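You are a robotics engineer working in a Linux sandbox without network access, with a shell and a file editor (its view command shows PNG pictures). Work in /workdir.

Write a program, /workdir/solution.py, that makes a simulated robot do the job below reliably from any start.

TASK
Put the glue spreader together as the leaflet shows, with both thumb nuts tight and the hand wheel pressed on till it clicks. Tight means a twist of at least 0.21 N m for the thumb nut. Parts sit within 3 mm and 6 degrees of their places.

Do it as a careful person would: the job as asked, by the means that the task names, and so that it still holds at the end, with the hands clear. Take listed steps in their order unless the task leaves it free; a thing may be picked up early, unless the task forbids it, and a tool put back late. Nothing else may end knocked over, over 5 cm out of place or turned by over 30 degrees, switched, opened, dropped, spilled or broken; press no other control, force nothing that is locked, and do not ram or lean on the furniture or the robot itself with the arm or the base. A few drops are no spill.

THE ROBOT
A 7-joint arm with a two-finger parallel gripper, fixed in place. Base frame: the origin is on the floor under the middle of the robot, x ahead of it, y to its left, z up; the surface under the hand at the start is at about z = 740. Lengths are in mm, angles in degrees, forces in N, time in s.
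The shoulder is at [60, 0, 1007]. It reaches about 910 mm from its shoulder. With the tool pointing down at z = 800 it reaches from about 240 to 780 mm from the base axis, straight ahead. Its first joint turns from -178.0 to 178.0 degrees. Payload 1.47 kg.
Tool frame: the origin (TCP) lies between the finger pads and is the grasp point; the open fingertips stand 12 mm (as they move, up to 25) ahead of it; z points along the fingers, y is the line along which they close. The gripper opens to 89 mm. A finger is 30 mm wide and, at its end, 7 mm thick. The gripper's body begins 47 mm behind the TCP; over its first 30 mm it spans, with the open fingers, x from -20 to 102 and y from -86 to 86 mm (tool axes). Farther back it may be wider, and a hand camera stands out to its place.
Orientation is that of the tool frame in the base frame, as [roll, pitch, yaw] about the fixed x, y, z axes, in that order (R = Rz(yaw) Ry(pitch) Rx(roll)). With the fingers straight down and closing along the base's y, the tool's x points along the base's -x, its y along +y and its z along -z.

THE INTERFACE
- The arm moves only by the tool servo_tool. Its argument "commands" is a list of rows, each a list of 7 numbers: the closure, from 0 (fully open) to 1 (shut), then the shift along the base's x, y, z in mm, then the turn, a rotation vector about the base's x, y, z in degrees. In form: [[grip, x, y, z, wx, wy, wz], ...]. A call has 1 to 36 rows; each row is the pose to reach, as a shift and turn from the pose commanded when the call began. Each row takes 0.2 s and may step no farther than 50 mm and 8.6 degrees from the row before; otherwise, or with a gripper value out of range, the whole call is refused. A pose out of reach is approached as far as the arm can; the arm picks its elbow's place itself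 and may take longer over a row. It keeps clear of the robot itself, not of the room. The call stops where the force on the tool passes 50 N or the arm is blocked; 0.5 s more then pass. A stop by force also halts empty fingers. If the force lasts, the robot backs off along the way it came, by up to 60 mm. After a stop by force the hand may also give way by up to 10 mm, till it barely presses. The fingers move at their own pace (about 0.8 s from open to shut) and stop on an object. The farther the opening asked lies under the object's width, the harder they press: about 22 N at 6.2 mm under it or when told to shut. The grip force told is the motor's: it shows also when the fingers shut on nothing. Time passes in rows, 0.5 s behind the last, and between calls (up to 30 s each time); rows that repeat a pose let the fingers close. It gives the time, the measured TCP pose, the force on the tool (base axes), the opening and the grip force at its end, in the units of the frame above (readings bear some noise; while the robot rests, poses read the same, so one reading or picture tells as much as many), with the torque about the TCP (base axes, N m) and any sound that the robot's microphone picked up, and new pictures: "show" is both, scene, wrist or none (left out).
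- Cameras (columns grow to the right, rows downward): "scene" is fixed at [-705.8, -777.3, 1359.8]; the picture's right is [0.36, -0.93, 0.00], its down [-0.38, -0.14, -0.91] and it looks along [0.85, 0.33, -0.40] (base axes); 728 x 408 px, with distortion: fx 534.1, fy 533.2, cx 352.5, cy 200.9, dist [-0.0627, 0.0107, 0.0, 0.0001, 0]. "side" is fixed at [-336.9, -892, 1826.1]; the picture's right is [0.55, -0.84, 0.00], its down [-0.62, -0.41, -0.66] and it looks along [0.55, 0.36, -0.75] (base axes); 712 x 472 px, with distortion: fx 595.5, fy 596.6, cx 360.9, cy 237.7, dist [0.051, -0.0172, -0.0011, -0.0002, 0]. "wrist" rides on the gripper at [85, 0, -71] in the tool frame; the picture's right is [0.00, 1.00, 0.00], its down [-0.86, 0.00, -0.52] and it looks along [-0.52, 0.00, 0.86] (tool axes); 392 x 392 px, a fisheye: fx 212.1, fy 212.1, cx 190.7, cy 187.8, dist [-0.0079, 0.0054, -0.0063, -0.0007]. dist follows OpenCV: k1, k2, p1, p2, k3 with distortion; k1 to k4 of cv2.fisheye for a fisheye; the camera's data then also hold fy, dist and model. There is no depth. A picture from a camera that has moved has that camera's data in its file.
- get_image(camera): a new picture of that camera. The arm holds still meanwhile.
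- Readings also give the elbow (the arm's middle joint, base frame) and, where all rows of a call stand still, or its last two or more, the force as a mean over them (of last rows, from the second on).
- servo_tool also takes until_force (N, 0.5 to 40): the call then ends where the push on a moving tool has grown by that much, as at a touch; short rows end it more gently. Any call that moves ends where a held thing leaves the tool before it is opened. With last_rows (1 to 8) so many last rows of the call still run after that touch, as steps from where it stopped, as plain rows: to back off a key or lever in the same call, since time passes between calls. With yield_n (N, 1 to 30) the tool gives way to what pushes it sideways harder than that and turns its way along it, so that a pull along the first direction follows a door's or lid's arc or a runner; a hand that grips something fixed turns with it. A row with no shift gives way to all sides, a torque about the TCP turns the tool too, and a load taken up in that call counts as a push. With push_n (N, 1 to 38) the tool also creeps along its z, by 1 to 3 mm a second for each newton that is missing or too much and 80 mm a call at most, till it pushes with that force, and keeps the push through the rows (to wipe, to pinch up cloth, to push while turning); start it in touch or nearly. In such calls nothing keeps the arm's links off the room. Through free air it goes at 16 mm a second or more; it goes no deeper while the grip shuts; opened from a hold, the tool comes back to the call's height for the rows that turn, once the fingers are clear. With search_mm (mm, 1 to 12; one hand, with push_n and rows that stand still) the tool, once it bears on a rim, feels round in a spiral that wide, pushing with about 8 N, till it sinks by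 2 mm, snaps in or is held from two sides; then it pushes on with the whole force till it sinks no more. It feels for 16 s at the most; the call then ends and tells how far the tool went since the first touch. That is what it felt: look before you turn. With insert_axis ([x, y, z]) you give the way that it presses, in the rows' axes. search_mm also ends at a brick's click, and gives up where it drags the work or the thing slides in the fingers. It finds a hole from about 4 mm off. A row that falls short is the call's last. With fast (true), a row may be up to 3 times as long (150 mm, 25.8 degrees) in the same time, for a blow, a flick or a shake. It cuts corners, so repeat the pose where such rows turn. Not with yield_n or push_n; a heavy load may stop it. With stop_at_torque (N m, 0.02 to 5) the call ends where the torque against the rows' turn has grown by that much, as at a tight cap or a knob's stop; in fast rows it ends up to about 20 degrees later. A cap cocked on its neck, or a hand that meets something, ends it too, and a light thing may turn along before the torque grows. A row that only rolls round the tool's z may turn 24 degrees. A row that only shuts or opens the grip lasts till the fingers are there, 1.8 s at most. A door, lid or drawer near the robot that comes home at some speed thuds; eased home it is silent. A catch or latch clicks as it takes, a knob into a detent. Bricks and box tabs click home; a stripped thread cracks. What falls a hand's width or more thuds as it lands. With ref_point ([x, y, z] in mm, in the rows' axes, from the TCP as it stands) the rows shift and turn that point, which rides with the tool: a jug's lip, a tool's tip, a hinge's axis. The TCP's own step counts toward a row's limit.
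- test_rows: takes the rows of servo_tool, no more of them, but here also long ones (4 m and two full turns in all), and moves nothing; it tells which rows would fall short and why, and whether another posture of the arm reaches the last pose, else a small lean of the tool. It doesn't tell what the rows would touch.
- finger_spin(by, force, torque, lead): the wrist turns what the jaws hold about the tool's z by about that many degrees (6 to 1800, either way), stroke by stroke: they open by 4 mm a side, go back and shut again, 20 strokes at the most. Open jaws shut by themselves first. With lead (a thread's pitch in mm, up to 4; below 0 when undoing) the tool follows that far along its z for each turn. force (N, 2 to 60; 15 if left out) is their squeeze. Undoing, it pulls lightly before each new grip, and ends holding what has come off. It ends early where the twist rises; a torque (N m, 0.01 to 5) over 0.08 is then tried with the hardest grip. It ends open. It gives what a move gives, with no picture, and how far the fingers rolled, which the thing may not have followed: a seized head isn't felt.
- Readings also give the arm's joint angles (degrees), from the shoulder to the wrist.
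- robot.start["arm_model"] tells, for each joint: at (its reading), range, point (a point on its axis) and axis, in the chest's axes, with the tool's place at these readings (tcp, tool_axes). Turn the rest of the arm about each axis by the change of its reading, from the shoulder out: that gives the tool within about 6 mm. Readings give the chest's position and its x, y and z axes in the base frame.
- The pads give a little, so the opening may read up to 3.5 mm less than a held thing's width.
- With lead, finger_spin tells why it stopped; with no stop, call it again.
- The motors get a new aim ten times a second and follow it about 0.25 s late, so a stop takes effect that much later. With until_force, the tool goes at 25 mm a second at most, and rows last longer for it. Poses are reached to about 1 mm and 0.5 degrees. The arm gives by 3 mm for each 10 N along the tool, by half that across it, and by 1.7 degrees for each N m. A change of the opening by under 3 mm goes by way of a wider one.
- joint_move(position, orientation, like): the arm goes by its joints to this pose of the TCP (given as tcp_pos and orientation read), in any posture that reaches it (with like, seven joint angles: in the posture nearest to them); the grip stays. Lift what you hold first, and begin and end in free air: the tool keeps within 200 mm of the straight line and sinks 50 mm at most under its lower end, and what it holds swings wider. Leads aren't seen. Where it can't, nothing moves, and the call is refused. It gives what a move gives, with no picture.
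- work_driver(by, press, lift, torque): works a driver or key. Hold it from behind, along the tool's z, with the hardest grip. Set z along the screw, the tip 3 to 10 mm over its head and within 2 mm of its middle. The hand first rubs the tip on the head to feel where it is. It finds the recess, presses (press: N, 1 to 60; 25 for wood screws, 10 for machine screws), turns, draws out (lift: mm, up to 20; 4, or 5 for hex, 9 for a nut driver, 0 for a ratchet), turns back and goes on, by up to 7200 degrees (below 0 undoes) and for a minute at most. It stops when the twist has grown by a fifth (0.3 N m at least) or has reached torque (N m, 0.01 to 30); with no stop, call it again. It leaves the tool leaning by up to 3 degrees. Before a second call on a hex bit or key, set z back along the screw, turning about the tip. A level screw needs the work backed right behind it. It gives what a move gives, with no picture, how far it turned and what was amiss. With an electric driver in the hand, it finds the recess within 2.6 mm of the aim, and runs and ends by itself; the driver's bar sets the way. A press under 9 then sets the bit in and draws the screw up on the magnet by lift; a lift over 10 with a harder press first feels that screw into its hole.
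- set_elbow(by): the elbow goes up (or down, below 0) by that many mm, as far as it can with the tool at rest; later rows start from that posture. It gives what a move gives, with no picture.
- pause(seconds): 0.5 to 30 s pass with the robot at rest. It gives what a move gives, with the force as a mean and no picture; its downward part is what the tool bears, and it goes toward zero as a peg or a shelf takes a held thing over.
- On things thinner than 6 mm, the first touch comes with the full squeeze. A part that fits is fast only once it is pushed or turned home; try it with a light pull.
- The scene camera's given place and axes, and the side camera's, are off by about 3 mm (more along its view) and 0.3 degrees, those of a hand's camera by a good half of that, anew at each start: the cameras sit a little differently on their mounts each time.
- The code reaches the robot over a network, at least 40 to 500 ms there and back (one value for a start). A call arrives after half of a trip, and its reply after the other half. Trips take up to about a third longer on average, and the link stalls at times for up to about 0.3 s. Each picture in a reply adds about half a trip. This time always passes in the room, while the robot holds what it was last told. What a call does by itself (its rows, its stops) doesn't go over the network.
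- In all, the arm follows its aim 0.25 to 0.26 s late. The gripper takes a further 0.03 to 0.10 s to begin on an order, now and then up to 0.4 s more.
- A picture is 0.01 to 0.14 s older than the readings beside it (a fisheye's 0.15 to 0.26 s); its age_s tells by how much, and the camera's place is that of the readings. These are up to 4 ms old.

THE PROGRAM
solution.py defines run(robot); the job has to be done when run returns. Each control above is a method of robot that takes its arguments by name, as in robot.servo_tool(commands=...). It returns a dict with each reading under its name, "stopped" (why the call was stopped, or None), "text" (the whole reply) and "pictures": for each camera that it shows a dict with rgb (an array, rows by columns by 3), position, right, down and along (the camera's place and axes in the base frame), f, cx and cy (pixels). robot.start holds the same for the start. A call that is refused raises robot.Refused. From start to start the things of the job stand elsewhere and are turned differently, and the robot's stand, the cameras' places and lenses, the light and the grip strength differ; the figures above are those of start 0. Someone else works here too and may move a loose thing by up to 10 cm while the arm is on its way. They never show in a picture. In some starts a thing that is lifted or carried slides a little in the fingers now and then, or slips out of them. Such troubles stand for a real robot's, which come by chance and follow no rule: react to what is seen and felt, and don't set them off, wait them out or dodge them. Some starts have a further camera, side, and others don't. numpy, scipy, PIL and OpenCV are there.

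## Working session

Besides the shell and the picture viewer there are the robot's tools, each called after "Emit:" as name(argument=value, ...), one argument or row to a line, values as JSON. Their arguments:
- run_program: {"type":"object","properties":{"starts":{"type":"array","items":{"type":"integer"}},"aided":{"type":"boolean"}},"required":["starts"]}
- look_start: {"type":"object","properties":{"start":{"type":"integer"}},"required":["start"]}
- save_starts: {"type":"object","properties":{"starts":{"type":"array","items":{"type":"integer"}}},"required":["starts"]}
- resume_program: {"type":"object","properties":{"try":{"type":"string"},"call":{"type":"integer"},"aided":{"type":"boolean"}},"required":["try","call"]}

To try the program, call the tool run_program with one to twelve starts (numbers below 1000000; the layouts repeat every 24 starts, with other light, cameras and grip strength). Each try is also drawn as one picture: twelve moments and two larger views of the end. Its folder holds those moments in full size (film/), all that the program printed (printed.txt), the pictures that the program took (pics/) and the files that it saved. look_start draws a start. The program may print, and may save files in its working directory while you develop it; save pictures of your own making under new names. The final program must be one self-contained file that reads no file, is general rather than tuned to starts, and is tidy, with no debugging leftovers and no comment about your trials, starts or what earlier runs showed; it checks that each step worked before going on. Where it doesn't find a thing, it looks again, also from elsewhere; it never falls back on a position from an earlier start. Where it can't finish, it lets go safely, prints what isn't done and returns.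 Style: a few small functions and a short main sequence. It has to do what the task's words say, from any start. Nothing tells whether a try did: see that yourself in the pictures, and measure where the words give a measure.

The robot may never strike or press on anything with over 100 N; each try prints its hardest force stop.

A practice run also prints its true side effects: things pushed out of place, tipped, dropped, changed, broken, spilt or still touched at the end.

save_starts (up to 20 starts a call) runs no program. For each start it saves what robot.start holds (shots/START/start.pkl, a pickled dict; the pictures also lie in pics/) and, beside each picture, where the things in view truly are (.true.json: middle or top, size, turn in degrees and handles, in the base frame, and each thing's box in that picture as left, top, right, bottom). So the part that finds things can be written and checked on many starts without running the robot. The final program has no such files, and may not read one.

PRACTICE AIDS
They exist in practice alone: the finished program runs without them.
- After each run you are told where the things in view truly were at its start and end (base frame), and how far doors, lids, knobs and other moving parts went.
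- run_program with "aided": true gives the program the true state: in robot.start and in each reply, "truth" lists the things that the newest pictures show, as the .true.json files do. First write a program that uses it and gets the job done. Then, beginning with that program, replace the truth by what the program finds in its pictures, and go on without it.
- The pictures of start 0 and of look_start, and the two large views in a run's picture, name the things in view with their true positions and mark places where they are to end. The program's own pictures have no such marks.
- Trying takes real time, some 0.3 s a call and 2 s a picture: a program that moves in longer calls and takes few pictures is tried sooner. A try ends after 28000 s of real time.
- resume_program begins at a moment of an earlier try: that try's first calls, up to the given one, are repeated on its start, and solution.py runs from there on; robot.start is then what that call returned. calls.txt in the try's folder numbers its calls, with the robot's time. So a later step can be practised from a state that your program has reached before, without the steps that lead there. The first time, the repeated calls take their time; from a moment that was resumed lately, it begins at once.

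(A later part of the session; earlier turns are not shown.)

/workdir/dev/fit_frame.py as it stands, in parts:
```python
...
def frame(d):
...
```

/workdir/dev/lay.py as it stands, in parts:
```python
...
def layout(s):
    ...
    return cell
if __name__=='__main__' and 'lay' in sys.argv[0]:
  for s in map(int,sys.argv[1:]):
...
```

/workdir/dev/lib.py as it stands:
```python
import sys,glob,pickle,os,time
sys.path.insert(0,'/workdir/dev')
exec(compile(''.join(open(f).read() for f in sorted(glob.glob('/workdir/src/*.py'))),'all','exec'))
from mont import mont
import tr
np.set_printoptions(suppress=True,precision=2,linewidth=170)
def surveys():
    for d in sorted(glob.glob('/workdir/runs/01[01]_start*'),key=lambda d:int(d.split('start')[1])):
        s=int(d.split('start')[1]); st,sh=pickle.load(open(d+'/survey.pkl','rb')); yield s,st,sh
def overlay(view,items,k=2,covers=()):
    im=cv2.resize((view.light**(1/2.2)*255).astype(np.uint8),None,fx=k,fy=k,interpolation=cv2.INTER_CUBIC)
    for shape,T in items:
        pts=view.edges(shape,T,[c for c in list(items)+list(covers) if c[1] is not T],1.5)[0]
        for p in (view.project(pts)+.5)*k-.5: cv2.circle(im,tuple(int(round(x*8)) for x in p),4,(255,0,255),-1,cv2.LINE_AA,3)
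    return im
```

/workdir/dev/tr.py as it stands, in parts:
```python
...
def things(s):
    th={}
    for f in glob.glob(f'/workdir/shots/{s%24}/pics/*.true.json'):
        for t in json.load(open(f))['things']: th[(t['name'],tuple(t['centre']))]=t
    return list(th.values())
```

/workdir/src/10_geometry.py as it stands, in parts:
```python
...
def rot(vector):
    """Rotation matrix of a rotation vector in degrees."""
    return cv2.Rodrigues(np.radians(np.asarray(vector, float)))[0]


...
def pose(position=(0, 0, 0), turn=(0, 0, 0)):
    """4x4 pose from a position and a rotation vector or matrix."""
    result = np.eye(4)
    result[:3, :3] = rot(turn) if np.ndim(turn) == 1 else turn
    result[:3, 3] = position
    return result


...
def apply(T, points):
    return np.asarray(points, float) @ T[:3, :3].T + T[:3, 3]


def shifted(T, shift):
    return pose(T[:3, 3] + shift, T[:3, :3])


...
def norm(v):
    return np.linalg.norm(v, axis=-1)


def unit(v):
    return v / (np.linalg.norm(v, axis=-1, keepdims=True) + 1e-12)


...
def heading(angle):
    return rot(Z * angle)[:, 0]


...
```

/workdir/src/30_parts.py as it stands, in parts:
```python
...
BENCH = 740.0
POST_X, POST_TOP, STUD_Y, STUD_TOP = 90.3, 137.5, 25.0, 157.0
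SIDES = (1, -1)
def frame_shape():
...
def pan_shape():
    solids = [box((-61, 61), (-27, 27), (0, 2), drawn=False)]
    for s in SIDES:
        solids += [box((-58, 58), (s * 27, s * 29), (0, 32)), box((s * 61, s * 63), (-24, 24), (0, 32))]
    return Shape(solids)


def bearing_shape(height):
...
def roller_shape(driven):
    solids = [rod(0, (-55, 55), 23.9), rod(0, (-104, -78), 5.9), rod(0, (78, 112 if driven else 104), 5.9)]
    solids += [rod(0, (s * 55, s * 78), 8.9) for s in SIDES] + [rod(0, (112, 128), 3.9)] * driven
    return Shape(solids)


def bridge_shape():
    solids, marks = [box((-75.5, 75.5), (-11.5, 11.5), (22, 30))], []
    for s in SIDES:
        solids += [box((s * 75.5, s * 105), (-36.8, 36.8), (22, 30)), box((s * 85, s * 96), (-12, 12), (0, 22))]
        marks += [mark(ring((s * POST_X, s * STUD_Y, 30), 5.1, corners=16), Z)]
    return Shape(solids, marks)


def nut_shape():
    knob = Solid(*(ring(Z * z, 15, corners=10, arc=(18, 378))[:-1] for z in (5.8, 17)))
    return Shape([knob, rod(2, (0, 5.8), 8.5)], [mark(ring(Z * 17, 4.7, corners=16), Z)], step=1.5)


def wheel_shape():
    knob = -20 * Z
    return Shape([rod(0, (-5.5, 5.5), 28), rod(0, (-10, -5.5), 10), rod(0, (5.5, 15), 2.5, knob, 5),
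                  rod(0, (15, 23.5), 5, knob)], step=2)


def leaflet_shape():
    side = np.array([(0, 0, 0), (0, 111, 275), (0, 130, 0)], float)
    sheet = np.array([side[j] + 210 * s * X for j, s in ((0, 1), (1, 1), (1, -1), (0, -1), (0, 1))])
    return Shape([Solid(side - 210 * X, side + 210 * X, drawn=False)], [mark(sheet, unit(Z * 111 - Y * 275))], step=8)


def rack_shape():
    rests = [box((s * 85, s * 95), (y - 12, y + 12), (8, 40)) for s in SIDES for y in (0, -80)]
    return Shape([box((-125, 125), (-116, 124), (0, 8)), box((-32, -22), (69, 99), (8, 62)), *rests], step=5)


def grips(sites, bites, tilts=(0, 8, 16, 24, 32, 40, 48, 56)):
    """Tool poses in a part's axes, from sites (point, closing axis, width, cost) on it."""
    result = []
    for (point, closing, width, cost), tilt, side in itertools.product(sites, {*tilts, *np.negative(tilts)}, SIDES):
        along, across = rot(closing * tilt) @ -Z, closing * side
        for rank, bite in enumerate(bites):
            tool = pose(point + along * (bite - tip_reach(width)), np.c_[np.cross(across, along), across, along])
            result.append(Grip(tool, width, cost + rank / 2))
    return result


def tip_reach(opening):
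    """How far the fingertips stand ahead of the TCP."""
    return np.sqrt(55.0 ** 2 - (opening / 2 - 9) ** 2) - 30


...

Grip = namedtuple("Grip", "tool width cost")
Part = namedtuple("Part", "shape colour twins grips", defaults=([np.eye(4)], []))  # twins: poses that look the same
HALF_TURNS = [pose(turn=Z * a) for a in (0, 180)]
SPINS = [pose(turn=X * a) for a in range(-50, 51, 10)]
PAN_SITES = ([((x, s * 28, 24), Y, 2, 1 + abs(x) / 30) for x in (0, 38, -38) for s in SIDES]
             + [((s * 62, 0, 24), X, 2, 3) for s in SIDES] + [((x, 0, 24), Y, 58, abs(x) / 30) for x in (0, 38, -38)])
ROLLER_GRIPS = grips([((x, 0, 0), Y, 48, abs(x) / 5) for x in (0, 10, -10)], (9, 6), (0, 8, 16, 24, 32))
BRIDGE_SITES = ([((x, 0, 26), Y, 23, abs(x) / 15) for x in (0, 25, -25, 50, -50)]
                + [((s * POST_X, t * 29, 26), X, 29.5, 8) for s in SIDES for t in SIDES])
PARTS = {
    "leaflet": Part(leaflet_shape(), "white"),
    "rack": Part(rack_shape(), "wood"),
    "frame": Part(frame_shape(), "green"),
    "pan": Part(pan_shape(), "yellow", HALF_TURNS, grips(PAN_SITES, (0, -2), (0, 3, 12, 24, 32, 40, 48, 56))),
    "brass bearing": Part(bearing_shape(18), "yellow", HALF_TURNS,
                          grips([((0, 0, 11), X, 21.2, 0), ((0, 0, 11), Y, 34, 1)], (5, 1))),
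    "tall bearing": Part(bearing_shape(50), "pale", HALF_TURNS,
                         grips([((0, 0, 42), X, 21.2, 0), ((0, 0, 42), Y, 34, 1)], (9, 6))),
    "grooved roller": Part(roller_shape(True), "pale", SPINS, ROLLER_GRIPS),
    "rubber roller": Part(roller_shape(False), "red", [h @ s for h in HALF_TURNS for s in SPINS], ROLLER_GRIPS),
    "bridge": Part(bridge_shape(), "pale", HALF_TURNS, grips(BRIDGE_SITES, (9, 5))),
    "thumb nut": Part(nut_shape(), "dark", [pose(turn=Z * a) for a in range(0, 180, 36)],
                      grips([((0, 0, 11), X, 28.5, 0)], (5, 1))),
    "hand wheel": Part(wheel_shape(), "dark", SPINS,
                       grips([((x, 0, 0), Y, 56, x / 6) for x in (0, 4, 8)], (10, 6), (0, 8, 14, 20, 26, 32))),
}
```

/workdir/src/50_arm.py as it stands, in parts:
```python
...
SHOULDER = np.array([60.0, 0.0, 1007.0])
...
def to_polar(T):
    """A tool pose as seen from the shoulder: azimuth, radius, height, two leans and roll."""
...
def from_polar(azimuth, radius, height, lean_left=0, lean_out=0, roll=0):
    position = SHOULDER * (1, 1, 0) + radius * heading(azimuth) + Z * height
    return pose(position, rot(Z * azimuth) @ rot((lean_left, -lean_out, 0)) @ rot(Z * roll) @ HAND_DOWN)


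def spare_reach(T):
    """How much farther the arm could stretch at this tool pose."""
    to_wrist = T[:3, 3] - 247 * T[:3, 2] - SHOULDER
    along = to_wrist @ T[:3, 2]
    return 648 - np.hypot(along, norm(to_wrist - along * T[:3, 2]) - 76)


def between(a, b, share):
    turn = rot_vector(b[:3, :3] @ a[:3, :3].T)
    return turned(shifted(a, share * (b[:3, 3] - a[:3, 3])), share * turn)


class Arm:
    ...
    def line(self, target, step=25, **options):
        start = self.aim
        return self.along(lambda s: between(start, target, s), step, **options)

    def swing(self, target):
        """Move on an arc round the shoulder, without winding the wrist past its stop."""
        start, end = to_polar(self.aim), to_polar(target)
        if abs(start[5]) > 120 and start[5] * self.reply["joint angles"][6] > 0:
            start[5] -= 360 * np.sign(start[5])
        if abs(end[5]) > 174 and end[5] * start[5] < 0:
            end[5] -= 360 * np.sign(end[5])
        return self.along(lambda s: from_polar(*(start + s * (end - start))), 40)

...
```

```bash
cd /workdir && export OMP_NUM_THREADS=1 OPENBLAS_NUM_THREADS=1; cat dev/tr.py; cat > dev/t7.py <<'E'
exec(open('/workdir/dev/lay.py').read().split("if __name__")[0])
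ims=[]
for s in (0,1,2,4,6,8,11,12,15,16,19,21):
    c=layout(s); im=np.full((400,300,3),255,np.uint8)
    P=lambda p:np.int32(np.c_[(p[:,0]+200)/5,(1000-p[:,1])/5+0])
    cv2.polylines(im,[P(c.bench)],True,(200,150,0),1)
    for r in (430,630,850): cv2.circle(im,tuple(P(SHOULDER[None])[0]),r//5,(200,200,200),1)
    for t in c.things:
        for so in t.shape.solids: cv2.fillConvexPoly(im,cv2.convexHull(P(apply(t.pose,so.corners))),{'frame':(0,130,0),'rack':(220,190,140),'leaflet':(150,150,255)}.get(t.name,(0,0,0)))
    cv2.circle(im,tuple(P(c.arm.pose[None,:3,3])[0]),3,(255,0,0),-1)
    cv2.line(im,*map(tuple,P(apply(c.frame.pose,[(0,0,0),(150,0,0)]))),(255,0,255),2)
    cv2.putText(im,str(s),(5,20),0,.6,(0,0,0)); ims.append(im)
cv2.imwrite('dev/o.png',np.vstack([np.hstack(ims[:6]),np.hstack(ims[6:])])[...,::-1])
print(set(t['name'] if isinstance(t,dict) else t for t in tr.things(0)))
E
python3 dev/t7.py
```

```text
import json,glob,pickle,numpy as np
NAME={'spreader frame':'frame','glue pan':'pan','top bridge':'bridge'}
def rz(a): a=np.radians(a); return np.array([[np.cos(a),-np.sin(a),0],[np.sin(a),np.cos(a),0],[0,0,1]])
def poses(things):
    out=[]; ry=[t['yaw'] for t in things if 'roller' in t['name']]
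    for t in things:
        n=NAME.get(t['name'],t['name']); c=np.array(t['centre'],float); y=t['yaw']
        if n in('draining rack','leaflet','sealed glue tub'): continue
        if 'roller' in n: y+=90; off=[-12 if n[0]=='g' else 0,0,0]
        elif n=='hand wheel':
            if not ry: continue
            y=ry[0]+90; off=[-7,0,0]
        else: c[2]=740; off=[0,19 if n=='frame' else 0,0]
        T=np.eye(4);T[:3,:3]=rz(y);T[:3,3]=c+rz(y)@off; out.append((n,T))
    return out
def things(s):
    th={}
    for f in glob.glob(f'/workdir/shots/{s%24}/pics/*.true.json'):
        for t in json.load(open(f))['things']: th[(t['name'],tuple(t['centre']))]=t
    return list(th.values())
{'rubber roller', 'glue pan', 'hand wheel', 'tall bearing', 'grooved roller', 'brass bearing', 'thumb nut', 'spreader frame', 'top bridge'}
```

View /workdir/dev/o.png

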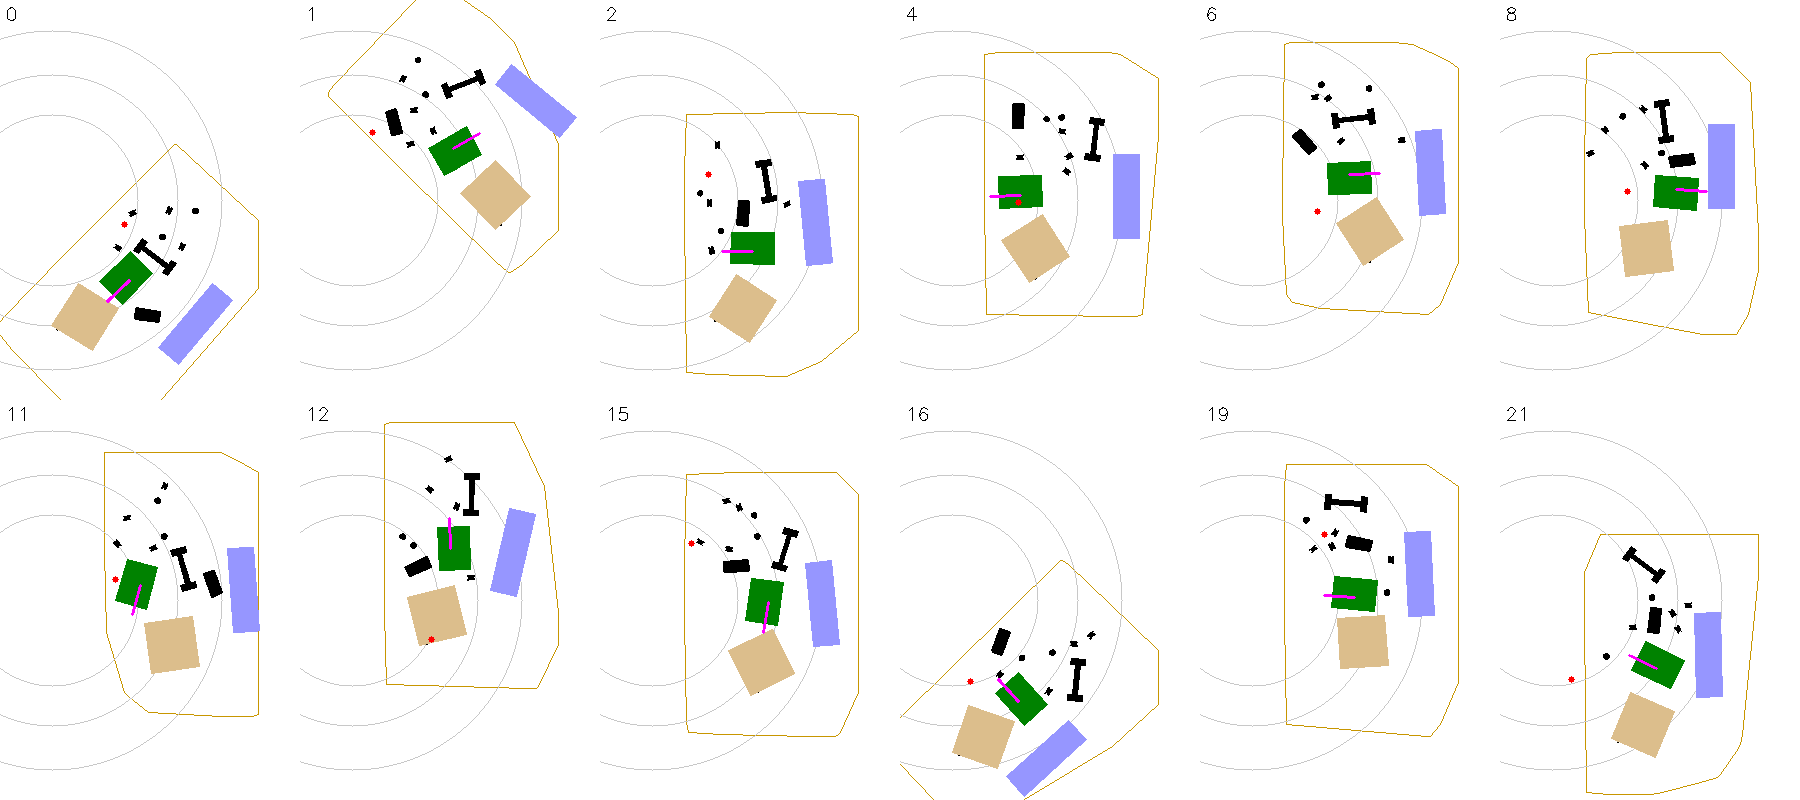

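```bash
cd /workdir && mkdir -p old && cp -r src old/src_v1 && python3 - <<'E'
import re
p='src/30_parts.py'; s=open(p).read()
a=s.index('def grips('); b=s.index('def tip_reach')
s=s[:a]+'''def grips(sites, holds, spins=(0,)):
    """Tool poses all round a part, in its axes.

    A site is (point, closing axis, width, cost); a hold says how far the fingertips reach past it and aside of it."""
    result = []
    for (point, closing, width, cost), tilt, side in itertools.product(sites, np.arange(-180, 180, 7.5), SIDES):
        along, across = rot(closing * tilt) @ -Z, closing * side
        at_site = pose(point, np.c_[np.cross(across, along), across, along])
        for (bite, aside), spin in itertools.product(holds, spins):
            tool = pose(turn=X * spin) @ at_site @ pose((aside, 0, bite - tip_reach(width)))
            result.append(Grip(tool, width, cost + (holds[0][0] - bite) / 6 + (aside / 6) ** 2))
    return result


'''+s[b:]
a=s.index('Grip = namedtuple')
s=s[:a]+'''Grip = namedtuple("Grip", "tool width cost")
# twins: the poses in which a part looks the same; rests: the turns in which it can lie, the usual one first
Part = namedtuple("Part", "shape colour count twins rests grips", defaults=(1, [np.eye(4)], [0 * X], []))
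LOOSE_GRIP = 20  # grips that cost this much only serve to move a part about the bench
HALF_TURNS = [pose(turn=Z * a) for a in (0, 180)]
SPINS = [pose(turn=X * a) for a in range(0, 360, 10)]
ANY_SIDE = [0 * X, 90 * X, 90 * Y, 180 * X]
SMALL_HOLDS = [(5, 0), (1, 0), *itertools.product((5, 1), (-12, -6, 6, 12))]
PAN_SITES = ([((x, s * 28, 24), Y, 2, 1 + abs(x) / 30) for x in (0, 38, -38) for s in SIDES]
             + [((s * 62, 0, 24), X, 2, 3) for s in SIDES] + [((x, 0, 24), Y, 58, abs(x) / 30) for x in (0, 38, -38)]
             + [((x, 0, 8), Y, 58, LOOSE_GRIP) for x in (0, 50, -50)])
BRIDGE_SITES = ([((x, 0, 26), Y, 23, abs(x) / 15) for x in (0, 25, -25, 50, -50)]
                + [((s * POST_X, t * 29, 26), X, 29.5, 8) for s in SIDES for t in SIDES])
ROLLER_GRIPS = grips([((x, 0, 0), Y, 48, abs(x) / 5) for x in (0, 10, -10)], [(9, 0), (6, 0)])


def bearing_sites(height):
    point = (0, 0, height)
    return [(point, X, 21.2, 0), (point, Y, 34, 1), *((point, unit(X + s * Y), 39, LOOSE_GRIP) for s in SIDES)]


PARTS = {
    "leaflet": Part(leaflet_shape(), "white"),
    "rack": Part(rack_shape(), "wood"),
    "frame": Part(frame_shape(), "green", grips=grips([((s * POST_X, 0, 112), Y, 74, 0) for s in SIDES], [(4, 0), (0, 0)])),
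    "pan": Part(pan_shape(), "yellow", 1, HALF_TURNS, ANY_SIDE, grips(PAN_SITES, [(0, 0), (-2, 0)])),
    "bridge": Part(bridge_shape(), "pale", 1, HALF_TURNS, [0 * X, 180 * X, 48 * X], grips(BRIDGE_SITES, [(9, 0), (5, 0), (1, 0)])),
    "rubber roller": Part(roller_shape(False), "red", 1, [h @ s for h in HALF_TURNS for s in SPINS], grips=ROLLER_GRIPS),
    "grooved roller": Part(roller_shape(True), "pale", 1, SPINS, grips=ROLLER_GRIPS),
    "hand wheel": Part(wheel_shape(), "dark", rests=[0 * Y, -90 * Y, 113 * Y],
                       grips=grips([((x, 0, 0), Y, 56, abs(x) / 6) for x in (0, 4, 8)], [(10, 0), (4, 0)], range(0, 180, 15))),
    "tall bearing": Part(bearing_shape(50), "pale", 2, [h @ f for h in HALF_TURNS for f in (pose(), pose(50 * Z, 180 * X))],
                         ANY_SIDE[:3], grips(bearing_sites(42), [(9, 0), (6, 0), (2, 0), (2, 7), (2, -7)])),
    "brass bearing": Part(bearing_shape(18), "yellow", 2, HALF_TURNS, ANY_SIDE, grips(bearing_sites(11), SMALL_HOLDS)),
    "thumb nut": Part(nut_shape(), "dark", 2, [pose(turn=Z * a) for a in range(0, 360, 36)], [0 * X, 90 * Y, 180 * X],
                      grips([((0, 0, 11), X, 28.5, 0)], SMALL_HOLDS)),
}
IN_RACK = {"rubber roller": pose((0, 0, 39)), "grooved roller": pose((0, -80, 39)), "hand wheel": pose((-7, 84, 47))}


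def resting(name, turn, yaws):
    """The poses of a part that lies on the bench with this turn, its middle over the origin."""
    shape, poses = PARTS[name].shape, [pose(turn=rot(Z * yaw) @ rot(turn)) for yaw in yaws]
    return [shifted(T, (*-apply(T, shape.middle)[:2], BENCH - apply(T, shape.corners)[:, 2].min())) for T in poses]


'''
open(p,'w').write(s)

p='src/50_arm.py'; s=open(p).read()
a=s.index('def spare_reach'); b=s.index('def between')
s=s[:a]+'''def wrist_of(T):
    """Where the wrist is when the arm is stretched, for one tool pose or many."""
    flange, along = T[..., :3, 3] - 247 * T[..., :3, 2], T[..., :3, 2]
    inward = SHOULDER - flange
    return flange + 76 * unit(inward - along * (inward * along).sum(-1, keepdims=True))


def spare_reach(T):
    """How much farther the arm could stretch at this tool pose."""
    return 648 - norm(wrist_of(T) - SHOULDER)


def pulled_in(T, radius=np.inf):
    """A tool pose moved toward the shoulder till it is within this radius and within reach."""
    azimuth, now = to_polar(T)[:2]
    T = shifted(T, -heading(azimuth) * max(0, now - radius))
    for _ in range(60):
        if spare_reach(T) < 8:
            T = shifted(T, -2 * heading(azimuth))
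    return T


'''+s[b:]
s=s.replace('''    def swing(self, target):
        """Move on an arc round the shoulder, without winding the wrist past its stop."""''','''    def swing(self, target, step, raised):
        """Move on an arc round the shoulder, each pose raised as needed, without winding the wrist past its stop."""''')
s=s.replace("return self.along(lambda s: from_polar(*(start + s * (end - start))), 40)","return self.along(lambda s: raised(from_polar(*(start + s * (end - start)))), step)")
s=s.rstrip('\n')+'\n\n\n'
open(p,'w').write(s)
E
tail -c 300 src/45_find.py | cat -A | tail -3; tail -c 100 src/40_vision.py | cat -A | tail -3; head -3 src/45_find.py
```

```text
                best = max(best, found[-1][0])$
        tried.append((3 if best > 0.3 else 1, point))$
    return sorted(found, key=lambda f: -f[0])$
  return shifted(T, view.on_level(view.project(middle) + shift - reach, middle[2]) - middle), score$


def agreement(views, masks, shape, T):
```

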